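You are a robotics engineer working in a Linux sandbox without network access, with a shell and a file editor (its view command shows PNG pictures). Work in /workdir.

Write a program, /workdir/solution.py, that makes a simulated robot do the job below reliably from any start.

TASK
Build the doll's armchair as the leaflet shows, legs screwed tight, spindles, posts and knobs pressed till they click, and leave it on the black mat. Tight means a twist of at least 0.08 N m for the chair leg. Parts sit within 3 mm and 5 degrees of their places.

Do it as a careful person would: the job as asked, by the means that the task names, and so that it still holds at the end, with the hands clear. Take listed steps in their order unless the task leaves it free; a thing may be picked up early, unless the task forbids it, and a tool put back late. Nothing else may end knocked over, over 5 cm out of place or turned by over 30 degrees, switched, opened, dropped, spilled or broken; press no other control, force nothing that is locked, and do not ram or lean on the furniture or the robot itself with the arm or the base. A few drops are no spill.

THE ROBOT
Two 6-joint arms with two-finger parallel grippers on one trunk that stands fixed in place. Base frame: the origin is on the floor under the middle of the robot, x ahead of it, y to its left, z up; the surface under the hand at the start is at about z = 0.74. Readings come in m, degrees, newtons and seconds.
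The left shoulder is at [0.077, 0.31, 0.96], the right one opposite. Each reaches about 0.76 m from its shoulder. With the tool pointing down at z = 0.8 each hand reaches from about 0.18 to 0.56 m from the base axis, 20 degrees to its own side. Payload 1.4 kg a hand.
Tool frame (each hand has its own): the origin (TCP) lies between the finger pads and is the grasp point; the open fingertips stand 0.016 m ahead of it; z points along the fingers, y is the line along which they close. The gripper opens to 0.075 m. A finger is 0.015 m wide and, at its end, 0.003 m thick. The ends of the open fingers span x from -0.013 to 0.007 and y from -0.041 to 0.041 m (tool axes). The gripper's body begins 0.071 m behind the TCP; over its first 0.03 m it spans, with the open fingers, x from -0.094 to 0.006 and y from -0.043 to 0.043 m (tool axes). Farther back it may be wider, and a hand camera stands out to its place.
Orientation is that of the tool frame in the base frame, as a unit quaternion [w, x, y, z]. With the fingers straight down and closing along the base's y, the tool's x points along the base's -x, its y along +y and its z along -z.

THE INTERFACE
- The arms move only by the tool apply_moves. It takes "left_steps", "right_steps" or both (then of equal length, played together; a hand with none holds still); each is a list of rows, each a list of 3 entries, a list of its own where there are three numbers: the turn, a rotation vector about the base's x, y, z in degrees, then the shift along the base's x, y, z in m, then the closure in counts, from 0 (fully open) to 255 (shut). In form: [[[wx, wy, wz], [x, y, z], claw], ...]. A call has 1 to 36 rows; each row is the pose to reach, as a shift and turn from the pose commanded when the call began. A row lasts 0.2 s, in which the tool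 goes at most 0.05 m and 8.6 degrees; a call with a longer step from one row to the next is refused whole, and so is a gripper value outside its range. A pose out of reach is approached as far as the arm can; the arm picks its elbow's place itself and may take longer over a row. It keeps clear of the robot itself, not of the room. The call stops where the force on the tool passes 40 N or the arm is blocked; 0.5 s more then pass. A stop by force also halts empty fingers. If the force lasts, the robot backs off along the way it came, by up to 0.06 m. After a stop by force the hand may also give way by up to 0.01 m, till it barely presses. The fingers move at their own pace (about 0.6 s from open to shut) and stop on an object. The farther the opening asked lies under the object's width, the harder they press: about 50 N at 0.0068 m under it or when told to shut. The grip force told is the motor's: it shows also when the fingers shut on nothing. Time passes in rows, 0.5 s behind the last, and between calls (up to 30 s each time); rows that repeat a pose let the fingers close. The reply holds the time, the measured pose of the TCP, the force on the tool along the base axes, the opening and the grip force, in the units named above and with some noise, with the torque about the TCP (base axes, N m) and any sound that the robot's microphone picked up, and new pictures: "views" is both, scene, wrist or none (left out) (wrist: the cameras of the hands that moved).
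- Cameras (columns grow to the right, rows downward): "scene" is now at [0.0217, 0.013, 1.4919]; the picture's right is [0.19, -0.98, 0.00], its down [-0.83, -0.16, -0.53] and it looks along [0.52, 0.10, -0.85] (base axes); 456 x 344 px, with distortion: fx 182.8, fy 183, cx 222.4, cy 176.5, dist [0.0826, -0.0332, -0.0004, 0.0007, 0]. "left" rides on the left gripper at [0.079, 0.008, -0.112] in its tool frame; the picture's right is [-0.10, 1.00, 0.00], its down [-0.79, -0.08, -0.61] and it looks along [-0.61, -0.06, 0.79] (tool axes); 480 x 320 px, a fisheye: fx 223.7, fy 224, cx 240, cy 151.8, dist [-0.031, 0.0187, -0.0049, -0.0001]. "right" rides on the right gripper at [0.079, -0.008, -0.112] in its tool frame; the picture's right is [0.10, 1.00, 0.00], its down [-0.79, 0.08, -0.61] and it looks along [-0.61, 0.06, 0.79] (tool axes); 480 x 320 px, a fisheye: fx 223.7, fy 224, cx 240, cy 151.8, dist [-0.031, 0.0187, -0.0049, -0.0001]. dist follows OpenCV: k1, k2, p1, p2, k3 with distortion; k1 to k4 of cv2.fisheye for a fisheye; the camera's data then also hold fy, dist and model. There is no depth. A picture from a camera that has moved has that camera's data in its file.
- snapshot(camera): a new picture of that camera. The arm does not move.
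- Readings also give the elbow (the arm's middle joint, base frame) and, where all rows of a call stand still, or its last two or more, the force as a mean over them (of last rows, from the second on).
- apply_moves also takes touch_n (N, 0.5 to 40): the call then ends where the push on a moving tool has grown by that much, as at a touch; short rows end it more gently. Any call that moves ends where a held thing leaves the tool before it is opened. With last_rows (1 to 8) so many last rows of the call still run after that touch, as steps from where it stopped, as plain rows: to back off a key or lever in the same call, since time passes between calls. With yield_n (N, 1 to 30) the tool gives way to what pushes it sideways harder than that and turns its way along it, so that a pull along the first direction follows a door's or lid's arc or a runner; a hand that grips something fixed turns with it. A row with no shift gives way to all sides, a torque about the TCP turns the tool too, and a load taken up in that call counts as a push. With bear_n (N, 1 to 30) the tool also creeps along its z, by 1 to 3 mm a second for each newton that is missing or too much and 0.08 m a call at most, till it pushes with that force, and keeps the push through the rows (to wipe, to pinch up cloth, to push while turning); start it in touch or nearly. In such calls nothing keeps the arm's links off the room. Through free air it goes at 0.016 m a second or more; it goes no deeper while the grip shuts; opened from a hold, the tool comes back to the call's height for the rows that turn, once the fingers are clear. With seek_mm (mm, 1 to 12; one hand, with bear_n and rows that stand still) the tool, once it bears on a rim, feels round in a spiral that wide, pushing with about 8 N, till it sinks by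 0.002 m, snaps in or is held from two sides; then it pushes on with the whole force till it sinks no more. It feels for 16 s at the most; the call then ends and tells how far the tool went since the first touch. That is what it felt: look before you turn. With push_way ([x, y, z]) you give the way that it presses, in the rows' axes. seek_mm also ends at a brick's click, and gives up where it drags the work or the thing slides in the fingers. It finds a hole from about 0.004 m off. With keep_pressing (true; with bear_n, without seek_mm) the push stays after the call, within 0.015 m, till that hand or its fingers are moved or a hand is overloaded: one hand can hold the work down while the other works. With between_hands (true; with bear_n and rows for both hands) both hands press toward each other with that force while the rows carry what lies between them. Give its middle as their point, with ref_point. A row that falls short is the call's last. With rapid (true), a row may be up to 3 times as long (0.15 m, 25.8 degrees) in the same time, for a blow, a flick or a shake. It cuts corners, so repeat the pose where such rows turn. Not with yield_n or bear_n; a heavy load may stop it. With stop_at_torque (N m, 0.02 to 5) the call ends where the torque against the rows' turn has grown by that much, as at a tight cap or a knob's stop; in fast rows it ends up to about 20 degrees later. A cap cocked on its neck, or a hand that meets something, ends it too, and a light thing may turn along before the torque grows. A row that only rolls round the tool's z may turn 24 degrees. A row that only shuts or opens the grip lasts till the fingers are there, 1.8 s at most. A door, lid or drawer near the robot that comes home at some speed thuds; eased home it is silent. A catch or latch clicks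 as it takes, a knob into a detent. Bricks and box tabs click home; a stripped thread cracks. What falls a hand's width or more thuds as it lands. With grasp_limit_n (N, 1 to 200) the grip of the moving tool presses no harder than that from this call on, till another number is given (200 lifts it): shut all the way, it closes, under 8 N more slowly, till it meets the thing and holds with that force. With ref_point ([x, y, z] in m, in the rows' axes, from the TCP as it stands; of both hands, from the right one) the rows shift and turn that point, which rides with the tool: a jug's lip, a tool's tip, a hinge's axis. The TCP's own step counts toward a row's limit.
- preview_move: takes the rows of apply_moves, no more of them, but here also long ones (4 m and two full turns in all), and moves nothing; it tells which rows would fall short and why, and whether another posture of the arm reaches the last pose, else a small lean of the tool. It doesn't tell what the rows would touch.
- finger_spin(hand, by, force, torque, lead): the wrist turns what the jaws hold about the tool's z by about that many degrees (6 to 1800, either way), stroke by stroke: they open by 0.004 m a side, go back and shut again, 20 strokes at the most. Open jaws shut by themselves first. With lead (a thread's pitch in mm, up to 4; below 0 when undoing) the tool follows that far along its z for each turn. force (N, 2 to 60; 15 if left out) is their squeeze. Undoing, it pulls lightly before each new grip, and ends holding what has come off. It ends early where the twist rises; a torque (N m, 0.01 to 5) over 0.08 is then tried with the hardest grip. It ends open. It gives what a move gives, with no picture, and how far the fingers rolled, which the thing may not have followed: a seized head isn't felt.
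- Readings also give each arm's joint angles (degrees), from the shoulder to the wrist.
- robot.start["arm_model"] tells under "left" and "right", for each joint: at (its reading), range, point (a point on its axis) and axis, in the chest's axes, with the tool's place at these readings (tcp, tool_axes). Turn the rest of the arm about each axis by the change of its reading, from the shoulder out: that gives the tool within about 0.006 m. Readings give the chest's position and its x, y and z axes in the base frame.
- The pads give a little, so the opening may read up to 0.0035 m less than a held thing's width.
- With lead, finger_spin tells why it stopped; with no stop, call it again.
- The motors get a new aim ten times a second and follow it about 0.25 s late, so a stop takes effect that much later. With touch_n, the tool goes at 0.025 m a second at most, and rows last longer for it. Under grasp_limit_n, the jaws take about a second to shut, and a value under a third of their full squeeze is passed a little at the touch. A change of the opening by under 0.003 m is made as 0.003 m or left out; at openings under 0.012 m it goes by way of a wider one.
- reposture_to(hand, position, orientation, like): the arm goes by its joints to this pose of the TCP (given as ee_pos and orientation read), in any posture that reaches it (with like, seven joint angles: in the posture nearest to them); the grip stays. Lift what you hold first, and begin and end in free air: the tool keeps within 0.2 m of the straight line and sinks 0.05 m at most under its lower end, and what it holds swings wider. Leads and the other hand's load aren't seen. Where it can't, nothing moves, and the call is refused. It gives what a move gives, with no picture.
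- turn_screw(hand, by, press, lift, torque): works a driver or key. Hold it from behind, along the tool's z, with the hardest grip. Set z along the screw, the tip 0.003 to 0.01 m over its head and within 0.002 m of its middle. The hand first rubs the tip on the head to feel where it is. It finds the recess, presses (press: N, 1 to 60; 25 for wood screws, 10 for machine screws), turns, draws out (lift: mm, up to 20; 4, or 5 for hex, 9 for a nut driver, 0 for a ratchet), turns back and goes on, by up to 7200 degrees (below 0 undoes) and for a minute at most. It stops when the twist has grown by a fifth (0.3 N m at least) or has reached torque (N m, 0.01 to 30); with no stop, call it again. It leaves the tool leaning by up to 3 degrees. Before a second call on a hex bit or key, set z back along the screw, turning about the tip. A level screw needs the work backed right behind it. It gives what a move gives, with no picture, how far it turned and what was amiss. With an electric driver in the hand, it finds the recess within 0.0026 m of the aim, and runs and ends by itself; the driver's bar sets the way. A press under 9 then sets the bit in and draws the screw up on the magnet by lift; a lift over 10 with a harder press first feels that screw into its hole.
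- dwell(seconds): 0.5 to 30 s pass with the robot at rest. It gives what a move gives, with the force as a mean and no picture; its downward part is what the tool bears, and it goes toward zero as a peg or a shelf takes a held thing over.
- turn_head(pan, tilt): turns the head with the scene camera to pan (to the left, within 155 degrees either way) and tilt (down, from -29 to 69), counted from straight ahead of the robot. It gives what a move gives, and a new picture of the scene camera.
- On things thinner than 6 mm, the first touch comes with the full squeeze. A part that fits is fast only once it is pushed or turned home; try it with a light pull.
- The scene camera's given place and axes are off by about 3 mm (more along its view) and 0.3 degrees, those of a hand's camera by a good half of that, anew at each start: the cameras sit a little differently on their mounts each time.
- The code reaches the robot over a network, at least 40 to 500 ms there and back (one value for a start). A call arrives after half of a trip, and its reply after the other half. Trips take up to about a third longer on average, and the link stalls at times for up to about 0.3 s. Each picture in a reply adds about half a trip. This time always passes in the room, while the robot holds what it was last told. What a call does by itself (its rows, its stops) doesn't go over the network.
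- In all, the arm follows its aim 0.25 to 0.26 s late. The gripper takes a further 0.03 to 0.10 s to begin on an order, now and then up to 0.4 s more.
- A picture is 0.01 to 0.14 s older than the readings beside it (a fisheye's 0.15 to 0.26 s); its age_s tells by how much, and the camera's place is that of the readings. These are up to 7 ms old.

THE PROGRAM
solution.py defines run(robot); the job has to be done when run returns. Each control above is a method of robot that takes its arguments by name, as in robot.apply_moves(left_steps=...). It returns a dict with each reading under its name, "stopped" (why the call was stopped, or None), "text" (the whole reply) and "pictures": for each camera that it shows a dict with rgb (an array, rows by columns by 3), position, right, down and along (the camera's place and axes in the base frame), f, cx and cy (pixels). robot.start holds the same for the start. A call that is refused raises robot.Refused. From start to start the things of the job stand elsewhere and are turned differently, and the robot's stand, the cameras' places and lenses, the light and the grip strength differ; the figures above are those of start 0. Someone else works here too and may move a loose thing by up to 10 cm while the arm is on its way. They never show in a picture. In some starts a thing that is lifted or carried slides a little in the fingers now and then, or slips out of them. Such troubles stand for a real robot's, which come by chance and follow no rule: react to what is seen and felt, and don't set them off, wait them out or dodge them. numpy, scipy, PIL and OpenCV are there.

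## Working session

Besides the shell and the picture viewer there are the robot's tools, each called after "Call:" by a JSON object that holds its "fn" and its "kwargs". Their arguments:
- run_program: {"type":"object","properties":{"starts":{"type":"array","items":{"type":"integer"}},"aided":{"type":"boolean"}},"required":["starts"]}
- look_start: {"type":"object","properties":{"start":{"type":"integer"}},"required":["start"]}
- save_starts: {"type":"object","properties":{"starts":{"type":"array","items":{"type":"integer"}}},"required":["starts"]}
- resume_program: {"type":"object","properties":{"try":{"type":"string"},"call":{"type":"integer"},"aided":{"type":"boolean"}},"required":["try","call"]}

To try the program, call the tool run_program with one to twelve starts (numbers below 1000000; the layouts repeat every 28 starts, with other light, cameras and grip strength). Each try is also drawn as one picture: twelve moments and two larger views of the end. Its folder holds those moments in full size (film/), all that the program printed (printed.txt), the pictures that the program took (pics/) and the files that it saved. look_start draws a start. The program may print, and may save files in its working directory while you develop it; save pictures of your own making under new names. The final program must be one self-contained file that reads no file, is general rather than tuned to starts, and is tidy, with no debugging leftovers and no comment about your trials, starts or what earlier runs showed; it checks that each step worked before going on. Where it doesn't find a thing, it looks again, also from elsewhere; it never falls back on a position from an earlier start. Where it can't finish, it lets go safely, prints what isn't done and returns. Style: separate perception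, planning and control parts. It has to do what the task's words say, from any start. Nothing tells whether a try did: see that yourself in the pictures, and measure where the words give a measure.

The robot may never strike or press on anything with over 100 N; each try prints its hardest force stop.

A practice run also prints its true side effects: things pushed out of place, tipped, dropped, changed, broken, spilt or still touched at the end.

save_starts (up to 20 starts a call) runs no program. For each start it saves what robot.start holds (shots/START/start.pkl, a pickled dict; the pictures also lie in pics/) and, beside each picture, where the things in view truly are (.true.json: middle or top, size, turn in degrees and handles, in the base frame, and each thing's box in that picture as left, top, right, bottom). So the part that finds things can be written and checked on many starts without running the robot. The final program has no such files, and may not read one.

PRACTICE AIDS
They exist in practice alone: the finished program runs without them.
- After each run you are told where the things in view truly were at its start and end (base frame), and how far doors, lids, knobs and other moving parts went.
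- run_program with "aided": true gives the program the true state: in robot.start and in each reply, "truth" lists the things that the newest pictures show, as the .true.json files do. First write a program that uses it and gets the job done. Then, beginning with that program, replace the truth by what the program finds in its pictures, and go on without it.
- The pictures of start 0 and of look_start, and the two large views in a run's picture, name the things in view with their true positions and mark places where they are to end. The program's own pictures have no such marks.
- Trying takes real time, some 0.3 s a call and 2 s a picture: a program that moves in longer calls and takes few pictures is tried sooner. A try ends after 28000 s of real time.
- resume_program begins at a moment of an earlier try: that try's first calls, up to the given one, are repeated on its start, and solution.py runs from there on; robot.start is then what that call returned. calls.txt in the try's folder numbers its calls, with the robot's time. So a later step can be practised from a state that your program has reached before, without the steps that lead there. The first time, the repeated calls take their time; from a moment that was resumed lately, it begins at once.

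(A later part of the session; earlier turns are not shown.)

```bash
cd /workdir; cat src/f_grasping.py
```

```text
# ======================================================================================
# Planning: how to hold each part, where to set it down for a new grip, and where to look from.
# ======================================================================================

BACK_OFF = 0.048
LIFT = 0.035
FINGER_GAP = 0.009
RELEASE_GAP = 0.005
REGRIP_COST = 3.0


class Grip(NamedTuple):
    pose: np.ndarray
    width: float
    cost: float


class Site(NamedTuple):
    """Where a part is taken or left: its pose, how far it must rise to be free, and the fingers' gap to it."""
    pose: np.ndarray
    lift: float
    gap: float = FINGER_GAP
    cost: float = 0.0


class Move(NamedTuple):
    """One carry. The poses are the part's, turned about its axis to suit the grip."""
    hand: Hand
    grip: Grip
    source: np.ndarray
    target: Site
    last: bool


def grip_on(point, width, cost, lean, bearing=0, pad=(-2, 0, 4)):
    """The tool, leaning from a part's -z towards a bearing, with a point of its pads at a point of the part."""
    return Grip(tool_pose(millimetres(point), bearing, lean) @ pose(-millimetres(pad)), width / 1000, cost)


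def rod_grips(name, *holds):
    """Grips round a turned part. A hold is a height, a cost and some leans; the steep leans are for a part that lies."""
    shape, grips = SHAPES[name][0], []
    for height, cost, leans in holds:
        radius = 1000 * shape.radius_at(height / 1000)
        for lean in leans:
            pad = (-1, 0, 18 - radius if abs(lean) >= 60 else 4)
            grips.append(grip_on((0, 0, height), 2 * radius, cost + (abs(lean - 10) / 50) ** 2, lean, pad=pad))
    housing = Thing("housing", HOUSING, np.eye(4))
    return [grip for grip in grips if housing.clearance(carry(inverse(grip.pose), shape.probes[:, :3])).min() > 0.008]


def board_grips(points, width, bearing, leans):
    """Grips across a board, with the fingertips just above its underside."""
    return [grip_on((x, y, 2.5 + 16 * math.cos(math.radians(lean)) + 5 * math.sin(math.radians(abs(lean)))), width,
                    cost + (abs(lean - 10) / 50) ** 2, lean, bearing + way, pad=(0, 0, 0))
            for x, y, cost in points for lean in leans for way in (0, 180)]


GRIPS = {"leg": rod_grips("leg", (56, 0, (0, 15, 30, 45, 60, 90, -90))),
         "spindle": rod_grips("spindle", (118, 0, (-20, 10, 20, 30, 40, 50, 60)), (60, 0.3, (70, 90, -90))),
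         "tall post": rod_grips("tall post", (132, 0, (-20, 10, 20, 30, 40, 50, 60)), (85, 0.3, (70, 90, -90))),
         "short post": rod_grips("short post", (64, 0, (-20, 10, 20, 30, 40, 50, 60)), (38, 0.3, (70, 90, -90))),
         "arm": board_grips([(-8, 0, 0)], 28, 0, (-20, 0, 20, 30, 45, 60)),
         "crest": board_grips([(0, 0, 0)], 20, 90, (-20, 0, 20, 30, 45, 60)),
         "knob": [grip_on((0, 0, 9.5), 19, ((abs(lean) - 45) / 100) ** 2, lean, pad=(-1, 0, 8.5))
                  for lean in (30, 45, 60, 75, 90, 105, 120, -60, -75, -90, -105)]}
SPINS = {name: turns(2, np.arange(0, 360, 15 if isinstance(SHAPES[name][0], Turning) else 360)) for name in SHAPES}


def strain(q):
    """How awkward a posture is; infinite if the arm cannot take it."""
    free = leeway(q)
    awkward = 3 / np.maximum(free, 1) + 0.15 * (q[..., 5] / 90) ** 2 + 0.3 * (q[..., 4] / 70) ** 2
    return np.where(free > 2, awkward, np.inf)


def tightness(room):
    return np.where(room > 0.001, 0.004 / np.maximum(room, 0.001), np.inf)


def stations(tools, lift):
    """For tool poses at a site: those, the poses backed off along the fingers, and the lifted ones."""
    return np.array([tools, tools @ shift(z=-BACK_OFF / 2), tools @ shift(z=-BACK_OFF), shift(z=lift / 2) @ tools, shift(z=lift) @ tools])


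def rough_cost(hand, tools, lift):
    """A lower bound of what it costs to take or leave a part with these tool poses."""
    lowest = carry(tools, millimetres([(98, 0, -100), (-94, 0, -63), (0, 43, -63), (0, -43, -63), (0, 0, 14)]))[..., 2].min(-1)
    cost = np.full(len(tools), np.inf)
    on = lowest > TABLE
    cost[on] = strain(hand.rough_joints(stations(tools[on], lift)[::2])).max(0) + tightness(0.03)
    return cost


def best_hold(world, part, hand, grip, site):
    """The cost of holding a part like this at a site, and the pose of the part that suits the grip best."""
    poses = site.pose @ SPINS[part.name]
    cost = rough_cost(hand, poses @ grip.pose, site.lift)
    some = np.flatnonzero(np.isfinite(cost))
    if not len(some):
        return np.inf, site.pose
    tools = stations(poses[some] @ grip.pose, site.lift)
    space = Space(world, hand, grip.width + 2 * site.gap, world.assembly(part), others=[], bare=True)
    room = space.clearance_at(tools.reshape(-1, 4, 4)).reshape(tools.shape[:2]).min(0)
    cost[some] += tightness(room) - tightness(0.03)
    return cost.min(), poses[cost.argmin()]


def resting_places(world, part, count=30):
    """Free places on the bench where a part may be set down, in all its turns."""
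    shape, sites = part.shapes[0], []
    things = [thing for thing in world.surroundings() if thing not in (part, world.mat, world.bench, world.border)]
    spots = vec([(x, y, TABLE + 0.01) for x in np.arange(0.22, 0.6, 0.035) for y in np.arange(-0.42, 0.43, 0.035)])
    off_mat = np.abs(carry(inverse(world.station.T), spots)[:, :2]).max(1) - MAT_SIDE / 2
    spots = spots[world.on_bench(spots, shape.radius + 0.02) & (np.abs(off_mat) > min(shape.radius, 0.02))]
    room = np.min([np.linalg.norm(spots[:, None, :2] - carry(thing.T, thing.probes[:, :3])[:, :2], axis=-1).min(1)
                   for thing in things], axis=0) - shape.radius
    costs = 0.02 / np.maximum(room + 0.03, 0.001) + np.abs(spots[:, 0] - 0.35) + np.abs(np.abs(spots[:, 1]) - 0.15)
    for i in np.argsort(costs)[:count]:
        for rest in RESTS[part.name][:2 if part.name in ("leg", "knob") else 1]:
            for yaw in np.arange(0, 360, 360 if upright_turning(part, rest) else 30):
                sites.append(Site(shift(*spots[i, :2], world.floor_at(spots[i])) @ turn(z=yaw) @ rest, LIFT, cost=costs[i]))
    room = clearance(carry_probes(np.array([site.pose for site in sites]), part.probes), things)
    return [site for site, free in zip(sites, room) if free > 0.012]


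def plan_carry(world, part, target):
    """The first carry on the best way to a site: straight there, or by a place for a new grip. A held part keeps its grip."""
    options = [(hand, grip) for hand in world.hands for grip in GRIPS[part.name]]
    source = Site(part.T, LIFT)
    sites, spins, holds = [source, target], SPINS[part.name], {}
    if part.state == "held":
        options.insert(0, (part.parent, Grip(inverse(part.local), part.parent.width, 0)))
        holds[0, 0] = part.T

    def estimates(some):
        poses = np.array([site.pose for site in some])[:, None] @ spins
        return vec([rough_cost(hand, (poses @ grip.pose).reshape(-1, 4, 4), some[0].lift).reshape(len(some), -1).min(1)
                    + grip.cost / 2 for hand, grip in options])

    def confirmed(*entries):
        """Replace estimates by true costs. Tells whether they were all true already."""
        for option, site in entries:
            if (option, site) not in holds:
                cost, holds[option, site] = best_hold(world, part, *options[option], sites[site])
                table[option, site] = cost + options[option][1].cost / 2
                return False
        return True

    def move(option, site):
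        return Move(*options[option], holds[option, 0], sites[site]._replace(pose=holds[option, site]), site == 1)

    table = np.hstack([estimates([source]), estimates([target])])
    if part.state == "held":
        table[0, 0], table[1:, 0] = -1, np.inf
    while True:
        direct = table[:, :2].sum(1)
        best = direct.argmin()
        if not np.isfinite(direct[best]) or confirmed((best, 0), (best, 1)):
            break
    if direct[best] < REGRIP_COST + 2:
        return move(best, 1)
    places = resting_places(world, part)
    sites, table = sites + places, np.hstack([table, estimates(places)])
    extra = vec([site.cost for site in places]) + REGRIP_COST
    while True:
        there, onward = table[:, :1] + table[:, 2:], table[:, 1:2] + table[:, 2:]
        total = there.min(0) + np.minimum(onward.min(0), 30 + extra) + extra
        place = total.argmin()
        first, second = there[:, place].argmin(), onward[:, place].argmin()
        if total[place] >= direct[best]:
            break
        if confirmed((first, 0), (second, 1), (first, place + 2), (second, place + 2)):
            return move(first, place + 2)
    if np.isfinite(direct[best]):
        return move(best, 1)
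    raise Stuck(f"no way to take hold of the {part.name}")


def viewpoint(world, hand, point, others=None, distance=0.2, across=None):
    """A free tool pose from which a hand's camera sees a point well; if a direction is given, from across that."""
    tools, costs = [], []
    for bearing, elevation, aside, reach in itertools.product(range(-120, 121, 15), (20, 35, 50, 65), (-25, 0, 25), (0.85, 1.1, 1.4)):
        T = tool_pose((0, 0, 0), bearing + aside, 72 - elevation)
        sight = tool_pose((0, 0, 0), bearing, 90 - elevation)[:3, 2]
        tools.append(pose(point - distance * reach * sight - carry(T, origin(hand.camera.local))) @ T)
        alike = 0 if across is None else math.cos(math.radians(bearing - heading(across))) ** 2
        costs.append(2 * reach + 1.5 * alike + abs(elevation - 40) / 50 + abs(aside) / 200)
    tools = np.array(tools)
    costs += strain(hand.rough_joints(tools)) + 0.3 * np.linalg.norm(origin(tools) - hand.position, axis=1)
    costs[origin(tools)[:, 2] < TABLE + 0.055] = np.inf
    space = Space(world, hand, others=others)
    for some in np.array_split(np.argsort(costs), 20):
        for i in some[np.isfinite(costs[some]) & (space.clearance_at(tools[some]) > 0.02)]:
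            eye = origin(tools[i] @ hand.camera.local)
            around = point + 0.012 * vec([(0, 0, 1), (1, 0, 0.5), (-1, 0, 0.5), (0, 1, 0.5), (0, -1, 0.5)])
            ranges = cast(eye, unit(around - eye), space.obstacles)[0]
            if (ranges > np.linalg.norm(around - eye, axis=1) - 0.025).all():
                return tools[i]
    return None


def plan_strokes(world, leg):
    """The hand, the grip and the widest range of turns in which a leg on its stud can be turned."""
    angles, plans = np.arange(0, 360, 5), []
    for hand, grip in itertools.product(world.hands, GRIPS["leg"][:4]):
        tools = leg.T @ turns(2, angles) @ grip.pose
        q = hand.rough_joints(np.array([tools, tools @ shift(z=-0.02)]))
        free = (leeway(q) > 4).all(0) & (np.abs(q[0, :, 4]) < 65)
        space = Space(world, hand, grip.width + 2 * FINGER_GAP, [leg], others=[], bare=True)
        free[free] = space.clearance_at(tools[free]) > 0.012
        for first in np.flatnonzero(free & ~np.roll(free, 1)):
            span = angles[np.roll(free, -first).argmin() - 1]
            used = min(span, 170)
            plans.append((used / (1 + grip.cost), hand, grip, angles[first] + (span + used) / 2, used))
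    for _, hand, grip, first, span in sorted(plans, key=lambda plan: -plan[0]):
        angles = [angle for angle in np.arange(first, first - span - 1, -5)
                  if leeway(hand.joints_for(leg.T @ turn(z=angle) @ grip.pose)) > 3]
        runs = np.split(angles, np.flatnonzero(np.diff(angles) < -5) + 1)
        run = max(runs, key=len)
        if len(run) > max(4, span / 10):
            return hand, grip, run[0], run[0] - run[-1]
    raise Stuck("no room to turn a leg")


# ======================================================================================
# Planning: turning the chair over. By a leg it is laid on its side; by the seat's edge it is stood up.
# ======================================================================================

CHAIR_MIDDLE = millimetres(0, 0, -20)
HOVER = 0.01
FORK_OPENING = 0.04


class Turnover(NamedTuple):
    hand: Hand
    grip: Grip
    path: np.ndarray
    tipped: float = 0.0


def hovering(world, rotations, middles):
    """Poses of the chair, turned like this and with its middle over these points, in which it just touches the mat."""
    balls = np.vstack([carry_probes(inverse(world.chair.T) @ part.T, part.probes) for part in world.assembly(world.chair)])
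    poses = rotations.copy()
    poses[..., :2, 3] = middles[..., :2] - (rotations[..., :3, :3] @ CHAIR_MIDDLE)[..., :2]
    poses[..., 2, 3] = MAT_TOP - (rotations[..., 2, :3] @ balls[:, :3].T - balls[:, 3]).min(-1)
    return poses


def turnover_paths(world, rotvec, ends, swivels, swivel_first):
    """Paths on which the chair turns about one of its own axes, swivels about the vertical and comes to end points."""
    share = np.linspace(0, 1, 10)
    moved, tipped = (np.minimum(2.25 * share, 1), np.maximum(1.8 * share - 0.8, 0)) if swivel_first else (share, share)
    start = carry(world.chair.T, CHAIR_MIDDLE)
    tips = np.array([pose(rotation=world.chair.T[:3, :3]) @ turn(*rotvec * part) for part in tipped])
    paths = hovering(world, turns(2, np.outer(swivels, moved)) @ tips, start + (ends - start)[:, None] * moved[:, None])
    paths[:, 0] = world.chair.T
    paths[:, 1:-1, 2, 3] += HOVER
    return paths


def turnovers(world, batches):
    """The free ones among batches of (grip, paths, costs, tilt at the end), the cheapest first."""
    options = []
    for hand, (grip, paths, costs, tipped) in itertools.product(world.hands, batches):
        tools = paths @ grip.pose
        q = hand.rough_joints(np.concatenate([tools, tools[:, [0, -1]] @ shift(z=-BACK_OFF)], 1))
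        steps = np.abs(np.diff(q[:, :-2], axis=1)).max((1, 2))
        costs = costs + grip.cost + strain(q).max(1) + np.where(steps < 50, steps / 100, np.inf)
        options += [(costs[i], Turnover(hand, grip, paths[i], tipped)) for i in np.argsort(costs)[:25] if np.isfinite(costs[i])]
    load = world.assembly(world.chair)
    balls = np.vstack([carry_probes(inverse(world.chair.T) @ part.T, part.probes) for part in load])
    for _, option in sorted(options, key=lambda option: option[0])[:300]:
        hand, grip, path, _ = option
        space, tools = Space(world, hand, grip.width + 2 * FINGER_GAP, load, others=[], bare=True), path @ grip.pose
        if space.clearance_at(np.concatenate([tools, tools[[0, -1]] @ shift(z=-BACK_OFF)])).min() > 0.008:
            room = clearance(carry_probes(path, balls), space.obstacles)
            if room[1:].min() > min(0.012, room[0] - 0.001):
                yield option


def stances(world):
    """Upright poses of the chair with all its feet on the mat, and how hard the rest of the job is in each."""
    offsets = np.linspace(-0.044, 0.044, 9)
    middles = vec([world.station.position + (x, y, 0) for x in offsets for y in offsets])
    yaws = turns(2, np.arange(-75, 61, 15))
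    poses = hovering(world, np.repeat(yaws, len(middles), 0), np.tile(middles, (len(yaws), 1)))
    feet = carry(inverse(world.station.T) @ poses, millimetres([(x, y, 0) for x, y in STUDS]))
    edge = MAT_SIDE / 2 - np.abs(feet[..., :2]).max((1, 2))
    poses, costs = poses[edge > 0.018][::2], 0.02 / edge[edge > 0.018][::2]
    for seating in sum(UPPER_SEATINGS[1:5], []):
        places = (poses @ seating.pose)[:, None] @ SPINS[seating.name][::3]
        hands = world.hands[1:] if seating.name.endswith("post") else world.hands
        costs += np.min([rough_cost(hand, (places @ grip.pose).reshape(-1, 4, 4), seating.mouths[0] + 0.015).reshape(len(poses), -1).min(1)
                         + grip.cost for hand in hands for grip in GRIPS[seating.name]], axis=0).clip(0, 5) / 2
    return poses, costs


def lying_side(chair):
    """For the chair on its side: the bearing, in its own axes, of the seat's edge that is uppermost."""
    return 90 * round(heading(chair.T[2, :3]) / 90)


def tipped_back(side, angle):
    """The upright chair, in its own axes, tipped so that one side rises and the feet of the other stay down."""
    return turn_about(turn(z=side)[:3, :3] @ millimetres(-70 if side % 180 else -63, 0, -118), turn(z=side - 90)[:3, 0] * angle)


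def lowering(chair, tool, side, tipped):
    """The chair's pose on its four feet, and the tool's way there while the raised edge of the seat rests on one finger."""
    poses = chair @ inverse(tipped_back(side, tipped)) @ np.array([tipped_back(side, angle) for angle in np.linspace(tipped, 0, 4)])
    edge = carry(poses, turn(z=side)[:3, 0][None] * 0.08 + (0, 0, -0.018))[:, 0]
    return poses[-1], [shift(z=tipped / 5000) @ pose(point - edge[0]) @ tool for point in edge[1:]]


def plan_standing(world, goals):
    """How to stand up the chair that lies on its side; None if there is no way. It may end tipped on two feet."""
    upward, side = world.chair.T[2, :3], lying_side(world.chair)
    rim = turn(z=side) @ shift(0.074 if side % 180 else 0.067, 0, -0.009)
    grips = [Grip(rim @ turn(z=slant) @ turn(y=-90) @ turn(z=roll), 0.018, abs(slant) / 40) for slant in (-20, 0, 20) for roll in (90, -90)]
    poses, costs = goals
    batches = []
    for short in (0, 10, 20):
        ends = poses @ tipped_back(side, short)
        rotvec = swing(ends[0, 2, :3], upward)
        swivels = wrap(vec([heading(T[:3, 0]) for T in ends]) - heading((world.chair.T @ turn(*rotvec))[:3, 0]))
        paths = turnover_paths(world, rotvec, carry(ends, CHAIR_MIDDLE[None])[:, 0], swivels, True)
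        batches += [(grip, paths, costs + short / 40 + np.abs(swivels) / 300, short) for grip in grips]
    for option in turnovers(world, batches):
        tool = lowering(option.path[-1], option.path[-1] @ option.grip.pose, side, option.tipped)[1][-1]
        space = Space(world, option.hand, FORK_OPENING, world.assembly(world.chair), others=[], bare=True)
        if space.clearance_at(np.array([tool, tool @ shift(z=-BACK_OFF)])).min() > 0.006:
            return option
    return None


def plan_laying(world, goals):
    """How to lay the upturned chair on its side so that it can then be stood up. It hangs from the leg that its weight tightens."""
    ends, swivels = map(vec, zip(*[(world.station.position + (x, y, 0), swivel) for x in (-0.035, 0, 0.035) for y in (-0.035, 0, 0.035)
                                   for swivel in range(-45, 46, 15)]))
    batches = []
    for side in (0, 90, 180, 270):
        downward, axis = turn(z=side)[:3, 0], turn(z=side - 90)[:3, 0]
        leg = min(LEG_SEATINGS, key=lambda seating: origin(seating.pose) @ (downward - axis))
        paths = turnover_paths(world, axis * SIDE_ANGLE, ends, swivels, False)
        costs = np.abs(swivels) / 100 + 8 * np.linalg.norm(origin(paths[:, -1])[:, :2] - world.station.position[:2], axis=1)
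        costs += 2 * (side % 180 == 0)
        for lean, bearing in itertools.product((-60, -45, 45, 60), range(0, 360, 30)):
            grip = grip_on((0, 0, 54), 23, 0.3 * (lean < 0), lean, bearing)
            batches.append((grip._replace(pose=leg.pose @ grip.pose), paths, costs, 0))
    upturned, tried = world.chair.local, []
    for option in turnovers(world, batches):
        if len(tried) < 20 and not any(np.allclose(option.path[-1], end) for end in tried):
            tried.append(option.path[-1])
            world.chair.local = option.path[-1]
            onward = plan_standing(world, goals)
            world.chair.local = upturned
            if onward:
                return option
    raise Stuck("no way to turn the chair over")
```

```bash
cd /workdir; cat src/g_control.py src/h1_skills.py
```

```text
# ======================================================================================
# Control: driving soft joints with friction to true poses.
# ======================================================================================

STIFFNESS = np.radians(vec(80, 80, 80, 10, 10, 10))
FRICTION = vec(0.35, 0.55, 0.75, 0.65, 0.6, 0.55)
FULL_OPENING = 0.075


def claw_for(width):
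    return int(np.interp(width, (0, 0.019, 0.0461, FULL_OPENING), (255, 190, 100, 0)))


def wind_up(linkage, q, force, point):
    """How many degrees the joints must be aimed past their place to exert a force at a point given in the tool's axes."""
    lever = linkage.tool(q)[:3, :3] @ point
    return linkage.jacobian(q).T @ np.r_[np.cross(lever, force), force] / STIFFNESS


class Servo:
    """Keeps track of what one arm was told, and aims its joints past their places by what friction takes."""

    def __init__(self, hand):
        self.hand, self.claw = hand, 0
        self.bias, self.friction = np.zeros(6), FRICTION.copy()
        self.forget()

    def load(self, q):
        """The wind-up for the force that the hand is to exert."""
        return np.zeros(6) if self.push is None else wind_up(self.hand.linkage, q, *self.push)

    def aims(self, path):
        """Joint aims for a path of joint vectors."""
        q, lag, out = self.hand.q, self.aim - self.hand.q - self.load(self.hand.q), []
        for step in path:
            lag = np.clip(lag + 5 * (step - q), self.bias - self.friction, self.bias + self.friction)
            out.append(step + lag + self.load(step))
            q = step
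        return out

    def correction(self, goal, joints):
        """An aim that brings the chosen joints to the goal and leaves the others stuck."""
        q = self.hand.q
        way = np.sign(goal - q) * joints
        lag = self.aim - q - self.load(q) - self.bias
        lag = np.where(way == 0, lag, way * np.maximum(way * lag, 0.8 * self.friction))
        return q + (goal - q) * joints + lag + self.bias + self.load(q)

    def learn(self, way):
        """After a free move: how far the joints that moved this way stayed behind their aims."""
        lag = self.aim - self.hand.q - self.load(self.hand.q)
        miss = (lag - self.bias - way * self.friction) * np.abs(way)
        if not self.sure:
            self.aim = self.sent = self.aim - miss
            self.sure = bool(np.abs(way).sum() >= 4)
        elif np.abs(miss).max() < 2:
            self.bias += 0.15 * miss
            self.friction = np.clip(self.friction + 0.08 * miss * way, 0.5 * FRICTION, 2 * FRICTION)

    def forget(self):
        """The robot changed the aim by itself."""
        self.aim = self.sent = self.hand.q + self.bias
        self.queue, self.push, self.sure = [], None, False

    def enqueue(self, aims):
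        self.queue += [(np.clip(aim, JOINT_LIMITS[:, 0] + 0.5, JOINT_LIMITS[:, 1] - 0.5), self.claw) for aim in aims]
        self.aim = self.queue[-1][0]

    def rows(self):
        """Rows for as much of the queue as one call takes."""
        base = last = self.hand.linkage.tool(self.sent)
        rows = []
        while self.queue and len(rows) < 36:
            aim, claw = self.queue[0]
            T = self.hand.linkage.tool(aim)
            rotvec = rotvec_of(T[:3, :3] @ base[:3, :3].T)
            if length(rotvec) > 150:
                break
            if gap(last, T)[0] > 0.048 or length(rotvec - (rows[-1][0] if rows else 0)) > 8.4:
                self.queue.insert(0, ((self.sent + aim) / 2, claw))
                continue
            rows.append([rotvec.tolist(), (origin(T) - origin(base)).tolist(), claw])
            self.sent, last = self.queue.pop(0)[0], T
        return rows


def paced(hand, corners, step):
    """Joint vectors along straight ways through the corners, about step metres or a row's turn apart, easing in and out."""
    corners = np.vstack([hand.q, *corners])
    tools = hand.linkage.tool(corners)
    spans = np.maximum(np.linalg.norm(np.radians(np.diff(corners, axis=0)) * JOINT_LEVERS, axis=1) / step,
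                       [gap(*pair)[1] / 7.3 + 1e-6 for pair in zip(tools, tools[1:])])
    marks = np.r_[0, np.cumsum(spans)]
    count = math.ceil(marks[-1]) + 2
    lengths = np.minimum(1, np.minimum(np.arange(count) + 1, count - np.arange(count)) / 3)
    along = np.cumsum(lengths) / lengths.sum() * marks[-1]
    return list(np.stack([np.interp(along, marks, column) for column in corners.T], 1))


class Rig:
    """The robot's controls, in terms of true poses."""

    def __init__(self, robot, world):
        self.robot, self.world = robot, world
        self.servos = {hand: Servo(hand) for hand in world.hands}
        self.clicked = False

    def call(self, control, **arguments):
        try:
            reply = getattr(self.robot, control)(**arguments)
        except self.robot.Refused as refusal:
            for servo in self.servos.values():
                servo.forget()
            raise Stuck(f"{control} was refused: {refusal}") from refusal
        if "left_ee_pos" in reply:
            for hand in self.world.hands:
                hand.read(reply)
        self.clicked |= "click" in reply["text"]
        return reply

    def play(self, hand, aims, later=False):
        """Send joint aims, now or along with the next ones. Tells why the robot stopped, if it did."""
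        servo = self.servos[hand]
        servo.enqueue(aims)
        while servo.queue and not later:
            reply = self.call("apply_moves", **{hand.side + "_steps": servo.rows()})
            if reply["stopped"]:
                servo.forget()
                return reply["stopped"]
        return None

    def sweep(self, hand, corners, step, free=True):
        path, servo = paced(hand, corners, step), self.servos[hand]
        stopped = self.play(hand, servo.aims(path))
        if free and not stopped:
            last = path[-1] - path[max(len(path) - 4, 0)]
            servo.learn(np.sign(last) * (np.abs(last) > 0.5))
        return stopped

    def glide(self, hand, *poses, step=0.012, free=True):
        """Move the tool on straight lines through these poses."""
        corners, last = [], hand.T
        for T in poses:
            distance, angle = gap(last, T)
            count = int(max(distance / 0.015, angle / 5)) + 1
            corners += [hand.joints_for(blend(last, T, (i + 1) / count)) for i in range(count)]
            last = T
        if leeway(np.array(corners)).min() < -1:
            raise Stuck(f"a straight move is out of the {hand.side} hand's reach")
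        return self.sweep(hand, corners, step, free)

    def travel(self, hand, T, step=0.04):
        """Take the tool to a pose by a free way."""
        goal = hand.joints_for(T)
        if leeway(goal) < 0:
            raise Stuck(f"a pose is out of the {hand.side} hand's reach")
        stopped = self.sweep(hand, Space(self.world, hand).route(goal), step)
        if not stopped and length(np.radians(goal - hand.q) * JOINT_LEVERS) > 0.012:
            stopped = self.sweep(hand, [goal], step)
        return stopped

    def settle(self, hand, T, points=((0, 0, 0.01),), within=0.0006, slack=0.002, tries=5):
        """Nudge the joints until points of the tool are level with where this pose has them, and about as high."""
        servo = self.servos[hand]
        for _ in range(tries):
            miss = carry(T, points) - carry(hand.T, points)
            if np.abs(miss[:, :2]).max() < within and np.abs(miss[:, 2]).max() < slack and gap(T, hand.T)[1] < 1.0:
                return True
            goal = hand.joints_for(T)
            if leeway(goal) < 0:
                return False
            joints = np.abs(np.radians(goal - hand.q)) * JOINT_LEVERS > within / 3
            if self.play(hand, [servo.correction(goal, joints)] * 2):
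                return False
        return False

    def exert(self, hand, force=None, point=None, rows=2, later=False):
        """Wind the joints up so that the hand exerts a force at a point that rides with it; with no force, relax."""
        servo = self.servos[hand]
        relaxed = servo.aim - servo.load(hand.q)
        servo.push = None if force is None else (vec(force), carry(inverse(hand.T), point))
        return self.play(hand, list(np.linspace(servo.aim, relaxed + servo.load(hand.q), rows + 1)[1:]), later)

    def set_opening(self, hand, width, later=False):
        servo = self.servos[hand]
        servo.claw = claw_for(width)
        return self.play(hand, [servo.aim] * 2, later)

    def pictures(self, *cameras):
        return {name: self.call("snapshot", camera=name)["pictures"][name] for name in cameras}


# ======================================================================================
# Control: looking, travelling, taking hold and setting down.
# ======================================================================================

EMPTY_WIDTH = 0.003


class Lost(Stuck):
    """A part is not where it should be."""

    def __init__(self, part):
        super().__init__(f"the {part.name} is not where it should be")
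        self.part = part


def parking(hand):
    return tool_pose((0.22, 0.47 * hand.linkage.sign, 1.03), 30 * hand.linkage.sign, 30)


class Skills:
    def __init__(self, rig):
        self.rig, self.world, self.chair = rig, rig.world, rig.world.chair

    def look(self, cameras, *parts, least=FOUND):
        for part in self.world.track(self.rig.pictures(*cameras), parts, least):
            raise Lost(part)

    def eyes(self, hand, point):
        """A hand's camera, and the other's if that sees the point."""
        return [eye.side for eye in self.world.hands if eye is hand or eye.sees(point)]

    @staticmethod
    def check(hand, stopped):
        if hand.held and hand.width < EMPTY_WIDTH:
            raise Lost(hand.held)
        if stopped:
            raise Stuck(f"the {hand.side} hand was stopped: {stopped}")

    def glide(self, hand, *poses, step=0.008, free=True):
        self.check(hand, self.rig.glide(hand, *poses, step=step, free=free))

    def travel(self, hand, T):
        """Take a hand to a pose by a free way. If there is none, the other hand is parked first."""
        other = self.world.other(hand)
        try:
            self.check(hand, self.rig.travel(hand, T))
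        except NoWay:
            if other.held:
                raise
            self.check(other, self.rig.travel(other, parking(other)))
            self.check(hand, self.rig.travel(hand, T))

    def park(self, hand):
        if gap(hand.T, parking(hand))[0] > 0.03:
            self.travel(hand, parking(hand))

    def make_way(self, hand, tools):
        """Park the other hand if it is near where this one is to go."""
        other = self.world.other(hand)
        space = Space(self.world, other)
        space.obstacles, space.floor = [thing for T in tools for thing in hand.body_at(T, FULL_OPENING)], []
        if space.clearance(other.q[None])[0] < 0.02:
            self.park(other)

    def post_watcher(self, hand, point, tools):
        """Bring the other hand's camera to where it sees a point from across this hand's line of sight, if there is such a place."""
        other = self.world.other(hand)
        bodies = [thing for T in tools for thing in hand.body_at(T, hand.width + 2 * RELEASE_GAP)]
        T = viewpoint(self.world, other, point, bodies + hand.things, across=point - hand.camera.position)
        if T is not None:
            with contextlib.suppress(NoWay):
                self.travel(other, T)

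    def take(self, hand, grip, part):
        """Bring the open fingers round a part, correcting the way by what the hand's camera sees, and shut them."""
        self.make_way(hand, stations(part.T @ grip.pose, LIFT))
        self.travel(hand, part.T @ grip.pose @ shift(z=-BACK_OFF))
        self.rig.set_opening(hand, grip.width + 2 * FINGER_GAP)
        for distance in (BACK_OFF * 0.6, 0.0):
            self.look([hand.side], part)
            self.glide(hand, part.T @ grip.pose @ shift(z=-BACK_OFF * 0.6), part.T @ grip.pose @ shift(z=-distance))
        self.rig.settle(hand, part.T @ grip.pose, within=0.0015, slack=0.0015, tries=3)
        self.rig.set_opening(hand, 0.0)
        self.check_grip(hand, grip, part)
        part.taken_from = part.T
        part.attach(hand)
        part.local = shift(y=-carry(part.local, origin(grip.pose))[1]) @ part.local
        part.state, hand.held = "held", part
        part.doubt = 2 * part.drift()

    @staticmethod
    def check_grip(hand, grip, part):
        if not -0.005 < hand.width - grip.width < 0.003:
            raise Lost(part)

    def take_as_planned(self, part, move):
        part.local = part.local @ inverse(part.T) @ move.source
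        self.take(move.hand, move.grip, part)

    def pick_up(self, part, move):
        self.take_as_planned(part, move)
        self.glide(move.hand, shift(z=LIFT) @ move.hand.T, free=False)

    def release(self, part, gap, parent=None):
        """Open the fingers. The part stays where it is: on the bench, or on the chair."""
        hand = part.parent
        part.attach(parent)
        part.state, hand.held = "mounted" if parent else "loose", None
        part.doubt = 2 * part.drift()
        self.rig.set_opening(hand, hand.width + 2 * gap + 0.002)

    def withdraw(self, hand):
        T = Space(self.world, hand).withdrawal(hand.T)
        if T is not None:
            self.glide(hand, T, free=False)

    def leave(self, part, place, gap=FINGER_GAP):
        """Let go of a part that has landed, and take it to lie as it does at a place close by."""
        self.release(part, gap)
        part.local = shift(*(part.middle - carry(place, part.shapes[0].centre))[:2]) @ place

    def put_down(self, part, place):
        hand = part.parent
        self.make_way(hand, stations(place @ inverse(part.local), LIFT))
        self.travel(hand, shift(z=LIFT) @ place @ inverse(part.local))
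        self.world.track(self.rig.pictures(hand.side), [part])
        self.rig.settle(hand, shift(z=LIFT) @ place @ inverse(part.local), within=0.002, tries=3)
        self.glide(hand, shift(z=0.005) @ place @ inverse(part.local))
        self.glide(hand, shift(z=-0.001) @ place @ inverse(part.local), step=0.004, free=False)
        self.leave(part, place)
        self.withdraw(hand)
```

```bash
cd /workdir; cat src/h2_finding.py src/h3_fitting.py
```

```text
# ======================================================================================
# Control: searching for the workplace and for the parts.
# ======================================================================================

RECOGNISED = 0.66
HEAD_POSES = [(0, 55), (-15, 62), (15, 48)]
BENCH_SPOTS = vec([(x, y, 0.01) for x in (-0.14, 0.02, 0.18) for y in (-0.36, -0.12, 0.12, 0.36)])


class Finder(Skills):
    def scene_view(self):
        return self.world.view("scene", self.rig.pictures("scene")["scene"])

    def survey(self):
        """Find the workplace, how the cameras sit on the hands, and how far off the hands' readings are."""
        world, rig = self.world, self.rig
        for hand in world.hands:
            rig.sweep(hand, [hand.joints_for(parking(hand))], 0.04)
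        heads = iter(HEAD_POSES)
        while not world.survey(rig.pictures("scene")["scene"]):
            pan, tilt = next(heads, (None, None))
            if pan is None:
                raise Stuck("the workplace is not found")
            rig.call("turn_head", pan=pan, tilt=tilt)
        self.spot_chair()
        middle = world.station.position
        for hand in world.hands:
            for opening in (FULL_OPENING, 0.025):
                rig.set_opening(hand, opening)
                world.calibrate(hand, rig.pictures(hand.side)[hand.side])
            side = hand.linkage.sign
            for T in (tool_pose((middle[0] - 0.1, middle[1] + 0.15 * side, 0.97), -15 * side, 15),
                      tool_pose((middle[0] - 0.08, middle[1] + 0.03 * side, 0.9), -30 * side, 25)):
                self.travel(hand, T)
                self.look([hand.side])
            self.park(hand)

    def recognise(self, part, view, guesses, least=RECOGNISED):
        """Whether a view shows a part, and no other of the same wood, about one of these poses. If not, the old belief stays."""
        belief = part.state, part.parent, part.local, part.doubt
        alike = {other.name: other for other in self.world.parts
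                 if other.state == "unseen" and other.name != part.name and other.shapes[0].material == part.shapes[0].material}
        for other in alike.values() if guesses and part is not self.chair else []:
            part.state = "unseen"
            rivals = self.world.candidates(other, view, carry(guesses[0], part.shapes[0].centre), 0.03)[:1]
            least = max(least, self.world.identify(other, view, rivals) if rivals else 0)
            other.state = "unseen"
        if guesses and self.world.identify(part, view, guesses) > least:
            return True
        part.state, part.parent, part.local, part.doubt = belief
        return False

    def spot_chair(self):
        """Find roughly where the chair is, without moving a hand."""
        view = self.scene_view()
        return self.recognise(self.chair, view, self.world.candidates(self.chair, view)[:2], FOUND)

    def peer(self, point, distance, across=None):
        """Bring a free hand's camera to where it sees a point well. Gives that hand, or None."""
        for hand in sorted(self.world.hands, key=lambda hand: length(point - hand.linkage.foot)):
            T = None if hand.held else viewpoint(self.world, hand, point, distance=distance, across=across)
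            if T is not None:
                with contextlib.suppress(NoWay):
                    self.travel(hand, T)
                    return hand
        return None

    def close_view(self, point, distance, across=None):
        hand = self.peer(point, distance, across)
        if hand is None:
            return None
        pictures = self.rig.pictures(hand.side)
        self.world.track(pictures)
        return self.world.view(hand.side, pictures[hand.side])

    def inspect(self, part, guess):
        """Look closely at where a part seems to lie, until it is seen from its side. Tells whether it is there."""
        shape, seen = part.shapes[0], False
        for _ in range(3):
            point = carry(guess, shape.centre)
            view = self.close_view(point, 0.13 + shape.radius, guess[:3, :3] @ part.lengthwise)
            if view is None or not self.recognise(part, view, self.world.candidates(part, view, point, 0.04)[:1]):
                break
            guess, seen = part.T, True
            if abs(unit(point - view.position) @ guess[:3, :3] @ part.lengthwise) < 0.55:
                break
        return seen

    def views_of_bench(self, near):
        """Ever more views to search in: from the head, and then from the hands, beginning near a point."""
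        for hand in self.world.hands:
            if not hand.held:
                self.park(hand)
        yield self.scene_view()
        spots = carry(self.world.station.T, BENCH_SPOTS)
        for point in [near, *sorted(spots, key=lambda spot: length(spot - near))]:
            yield self.close_view(point, 0.27)

    def find(self, part, views=()):
        """Search the bench for a part: in the views given, and then in new ones."""
        near, tried = self.world.station.position if part.taken_from is None else part.middle, []
        for view in itertools.chain(views, self.views_of_bench(vec(*near[:2], TABLE + 0.01))):
            for guess in self.world.candidates(part, view)[:4] if view else []:
                point = carry(guess, part.shapes[0].centre)
                if sum(length(point - other) < 0.015 for other in tried) < 2:
                    tried.append(point)
                    if self.inspect(part, guess):
                        return
        raise Stuck(f"the {part.name} is not found")

    def find_loose_parts(self):
        """Find the parts that have not been seen, and those that have gone from where they lay."""
        for hand in self.world.hands:
            self.park(hand)
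        view = self.scene_view()
        for part in sorted(self.world.parts, key=lambda part: -np.ptp(part.shapes[0].probes[:, :3], axis=0).prod()):
            if part is not self.chair and part.state == "loose" and self.world.is_gone(part, view):
                part.state = "unseen"
            if part.state == "unseen":
                self.find(part, [view])

    def find_in_hand(self, part):
        """Find how a part has slid and swung between the fingers."""
        hand = part.parent
        self.post_watcher(hand, part.middle, [])
        guesses = [turn(y=angle) @ part.local for angle in (0, 15, -15, 30, -30, 50, -50, 75, -75)]
        doubt = np.diag(np.r_[np.radians([3, 6, 3]), 0.006, 0.0005, 0.006])
        self.world.choose_pose(part, self.rig.pictures(*self.eyes(hand, part.middle)), guesses, doubt)

    def is_in_place(self, part):
        """Whether a part that was missed in its rack or on the chair is there after all, seen from another side."""
        nearest = min(self.world.hands, key=lambda hand: length(hand.position - part.middle))
        hand = self.peer(part.middle, 0.2, part.middle - nearest.camera.position)
        parts = [part, self.chair] if part.state == "mounted" else [part]
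        return hand is not None and part not in self.world.track(self.rig.pictures(hand.side), parts)

    def find_again(self, part):
        if part.state == "held":
            self.find_in_hand(part)
        elif part is self.chair:
            self.inspect(part, part.T) or self.find(part)
        elif part.state not in ("racked", "mounted") or not self.is_in_place(part):
            part.attach(None)
            part.state, part.turned, part.done, part.taken_from = "unseen", 0.0, False, part.T
            self.find(part)


# ======================================================================================
# Control: fitting parts, screwing legs and turning the chair over.
# ======================================================================================

DOWN = vec(0, 0, -1)
STROKE_OPENING = 0.040
THREAD_PITCH = 0.001
THREAD_LENGTH = 0.003
SURELY_FREE = 1020
CHAIR_WEIGHT = 3.3
CLICKING = ("spindle", "tall post", "short post", "knob")
PUSHES = (4, 8, 12, 17, 22, 27, 32)


class Fitter(Skills):
    def tool_for(self, part, home, height):
        """The pose of the tool with which a held part is so high above its home, which is given in the chair's axes."""
        return self.chair.T @ home @ shift(z=height) @ inverse(part.local)

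    def height_of(self, part, home):
        return carry(inverse(self.chair.T @ home) @ part.T, part.pins)[:, 2].max()

    def home_of(self, part, seating):
        """The pose of a part when it is home. A turned part may keep the way that it faces."""
        facing = heading((inverse(self.chair.T @ seating.pose) @ part.T)[:3, 0])
        return seating.pose @ turn(z=facing * isinstance(part.shapes[0], Turning))

    def watch(self, part):
        """Bring a held part and the chair up to date."""
        self.look(self.eyes(part.parent, part.position), part, self.chair)

    def present(self, part, move, seating):
        """Hold a part just above the place where it meets the chair, in sight of the other hand's camera."""
        hand, home, mouth = move.hand, inverse(self.chair.T) @ move.target.pose, seating.mouths[0]
        tools = [self.tool_for(part, home, height) for height in (mouth + 0.02, mouth / 2, 0)]
        self.make_way(hand, tools)
        self.travel(hand, tools[0])
        self.post_watcher(hand, origin(move.target.pose @ shift(z=seating.mouths[:2].mean())), tools)
        part.doubt = widen(part.doubt, 3 * part.drift())
        self.watch(part)
        self.glide(hand, self.tool_for(part, home, mouth + 0.02), self.tool_for(part, home, mouth + 0.005))

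    def scrub(self, part, home, mouth):
        """Rub a part round in a widening spiral on the rim that it has landed on, pressing lightly."""
        hand, twist = part.parent, 1.2 * (len(part.pins) > 1)
        spiral = [turn(z=angle) @ shift(0.0006 + angle / 600000) @ turn(z=twist * math.sin(angle / 130) - angle)
                  for angle in range(0, 1081, 45)]
        self.rig.exert(hand, 2.5 * DOWN, part.position, later=True)
        self.glide(hand, *[self.tool_for(part, home @ offset, mouth - 0.002) for offset in spiral],
                   self.tool_for(part, home, mouth - 0.005), step=0.002, free=False)
        self.rig.exert(hand, later=True)

    def engage(self, part, home, mouth):
        """Lower a part past a height at which it may catch. If it lands on the rim, scrub; if that fails, lift it and aim anew."""
        hand = part.parent
        for _ in range(5):
            if self.height_of(part, home) > mouth + 0.008:
                self.glide(hand, self.tool_for(part, home, mouth + 0.005), step=0.006, free=False)
            self.watch(part)
            if self.height_of(part, home) > mouth:
                self.rig.settle(hand, self.tool_for(part, home, mouth + 0.003), carry(part.local, part.pins), within=0.0007, tries=4)
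            self.glide(hand, self.tool_for(part, home, mouth - 0.007), step=0.003, free=False)
            if self.height_of(part, home) > mouth - 0.003:
                self.scrub(part, home, mouth)
            if self.height_of(part, home) < mouth - 0.003:
                return
            self.glide(hand, self.tool_for(part, home, mouth + 0.004), step=0.004, free=False)
            part.doubt = widen(part.doubt, 2 * part.drift())
        raise Stuck(f"the {part.name} does not find its place")

    def press(self, part, home):
        """Push harder and harder, until the part has clicked or, if it is one that does not click, is down."""
        hand = part.parent
        for force in PUSHES if part.name in CLICKING else PUSHES[:2]:
            if self.rig.clicked if part.name in CLICKING else self.height_of(part, home) < 0.0007:
                break
            if self.rig.exert(hand, force * DOWN, part.middle, rows=4):
                break
        part.done = self.rig.clicked and part.name in CLICKING
        self.check(hand, self.rig.exert(hand, rows=4))

    def insert(self, part, seating):
        """Take a held part down to its home from wherever it is on the way there, and let go of it."""
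        hand, home = part.parent, self.home_of(part, seating)
        self.rig.clicked = False
        for mouth in seating.mouths:
            if self.height_of(part, home) > mouth - 0.003:
                self.engage(part, home, mouth)
        self.glide(hand, self.tool_for(part, home, 0.001 if part.name == "leg" else -0.001), step=0.004, free=False)
        if part.name != "leg":
            self.press(part, home)
        if part.name in CLICKING and not part.done:
            part.doubt = widen(part.doubt, 3 * part.drift())
            self.watch(part)
            if self.height_of(part, home) > seating.mouths[0] - 0.003:
                raise Stuck(f"the {part.name} is not in its hole")
        self.release(part, FINGER_GAP if part.name == "leg" else RELEASE_GAP, self.chair)
        part.local = home
        self.withdraw(hand)
        if part.name != "leg" and not part.done:
            self.verify(part, home, hand)

    def verify(self, part, home, hand):
        """Make sure by sight that a part which has not clicked is home."""
        part.doubt = spread(tilt=2, yaw=1, xy=0.0007, z=0.003)
        self.look(self.eyes(hand, part.position), part, self.chair)
        distance, angle = gap(part.local, home)
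        if part.name in CLICKING or distance > 0.002 or angle > 3:
            raise Stuck(f"the {part.name} is not home")
        part.local, part.done = home, True

    def screw(self, leg, seating):
        """Turn a leg stroke by stroke, until it is so tight that it drags the seat round while it is pressed down."""
        def follow_thread():
            leg.local = seating.pose @ shift(z=max(THREAD_LENGTH - THREAD_PITCH * leg.turned / 360, 0))

        def tools(*angles):
            follow_thread()
            return [pose(leg.position, facing) @ turn(z=first - angle) @ grip.pose for angle in angles]

        def arc(start, end, free=False):
            self.glide(hand, *tools(*np.linspace(start, end, int(abs(end - start) / 10) + 2)[1:]), step=0.022, free=free)

        def drags_seat(angle):
            """Go on with a stroke in small steps. Gives the angle reached, and whether the seat has come along."""
            self.look([hand.side], self.chair)
            before = heading(self.chair.T[:3, 0])
            while angle < span - 6:
                step = min(12, span - angle)
                arc(angle, angle + step)
                angle, leg.turned = angle + step, leg.turned + step
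                self.chair.local = turn_about(leg.position, DOWN * step / 3) @ self.chair.local
                self.chair.doubt = widen(self.chair.doubt, seen_from(inverse(leg.local), spread(yaw=5)))
                self.look([hand.side], self.chair)
                if wrap(before - heading(self.chair.T[:3, 0])) > 4:
                    return angle, True
            return angle, False

        follow_thread()
        (hand, grip, first, span), facing = plan_strokes(self.world, leg), leg.T[:3, :3]
        self.make_way(hand, tools(*np.linspace(0, span, 5)))
        self.rig.set_opening(hand, STROKE_OPENING, later=True)
        entry = Space(self.world, hand, STROKE_OPENING).withdrawal(*tools(span / 2))
        if entry is None:
            raise Stuck("no way to a leg")
        entry = inverse(*tools(span / 2)) @ entry
        self.travel(hand, tools(span / 2)[0] @ entry)
        self.look([hand.side], leg, self.chair)
        self.glide(hand, tools(span / 2)[0] @ entry, *tools(*np.linspace(span / 2, 0, 10)), step=0.014)
        while leg.turned < 2 * SURELY_FREE:
            self.look([hand.side], self.chair)
            self.rig.settle(hand, *tools(0), within=0.0012, tries=3)
            angle = min(span, max(SURELY_FREE - leg.turned, 0))
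            leg.turned += angle
            self.rig.set_opening(hand, 0.0, later=True)
            self.rig.exert(hand, DOWN * (2 if angle == span else 5), leg.position, later=True)
            arc(0, angle)
            self.check_grip(hand, grip, leg)
            if angle < span:
                angle, leg.done = drags_seat(angle)
            self.rig.exert(hand, later=True)
            self.rig.set_opening(hand, STROKE_OPENING, later=not leg.done)
            if leg.done:
                return self.withdraw(hand)
            arc(angle, 0, free=True)
        raise Stuck("a leg does not get tight")

    def tumble(self, turnover, landing):
        """Take the chair, carry it along a path with its weight borne, and land it."""
        hand, grip, path, _ = turnover

        def bear(*poses, step=0.012):
            tools = np.array(poses) @ inverse(self.chair.local)
            if leeway(hand.rough_joints(tools)).min() < 1:
                tools = np.array(poses) @ grip.pose
            self.glide(hand, *tools, step=step, free=False)

        self.make_way(hand, path[::3] @ grip.pose)
        self.take(hand, grip, self.chair)
        self.rig.exert(hand, -CHAIR_WEIGHT * DOWN, carry(self.chair.T, CHAIR_MIDDLE), rows=4, later=True)
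        for poses in ([shift(z=HOVER) @ self.chair.T], path[1:4], path[4:7], [*path[7:-1], shift(z=HOVER) @ landing]):
            bear(*poses)
            self.chair.doubt = widen(self.chair.doubt, 2 * self.chair.drift())
            self.world.track(self.rig.pictures(hand.side, "scene"), [self.chair])
        bear(shift(z=-0.002) @ landing, step=0.004)
        self.rig.exert(hand, rows=3)

    def lay_down(self, turnover):
        """Lay the chair on its side. It lands first right under the leg that is held, so that nothing twists that leg loose."""
        hand, end = turnover.hand, turnover.path[-1]
        held, axis = origin(end @ turnover.grip.pose), end[:3, 2]
        self.tumble(turnover, turn_about(held, 1.5 * axis * np.sign(np.cross(axis, origin(end) - held)[2])) @ end)
        self.leave(self.chair, end)
        self.withdraw(hand)
        self.chair.doubt = self.chair.doubt_on_bench(tilt=2, yaw=3, xy=0.004, z=0.001)
        self.look([hand.side, "scene"], self.chair)

    def stand_up(self, turnover):
        """Stand the chair on two feet, and let it down on the others with the lower finger."""
        hand, end, side = turnover.hand, turnover.path[-1], lying_side(self.chair)
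        self.tumble(turnover, end)
        self.leave(self.chair, end, (FORK_OPENING - turnover.grip.width) / 2)
        self.chair.local, way = lowering(self.chair.T, hand.T, side, turnover.tipped)
        if turnover.tipped:
            self.glide(hand, *way, step=0.006, free=False)
        self.chair.doubt = self.chair.doubt_on_bench(tilt=0.3, yaw=3, xy=0.005, z=0.001)
        self.withdraw(hand)
        self.look([hand.side, "scene"], self.chair)
```

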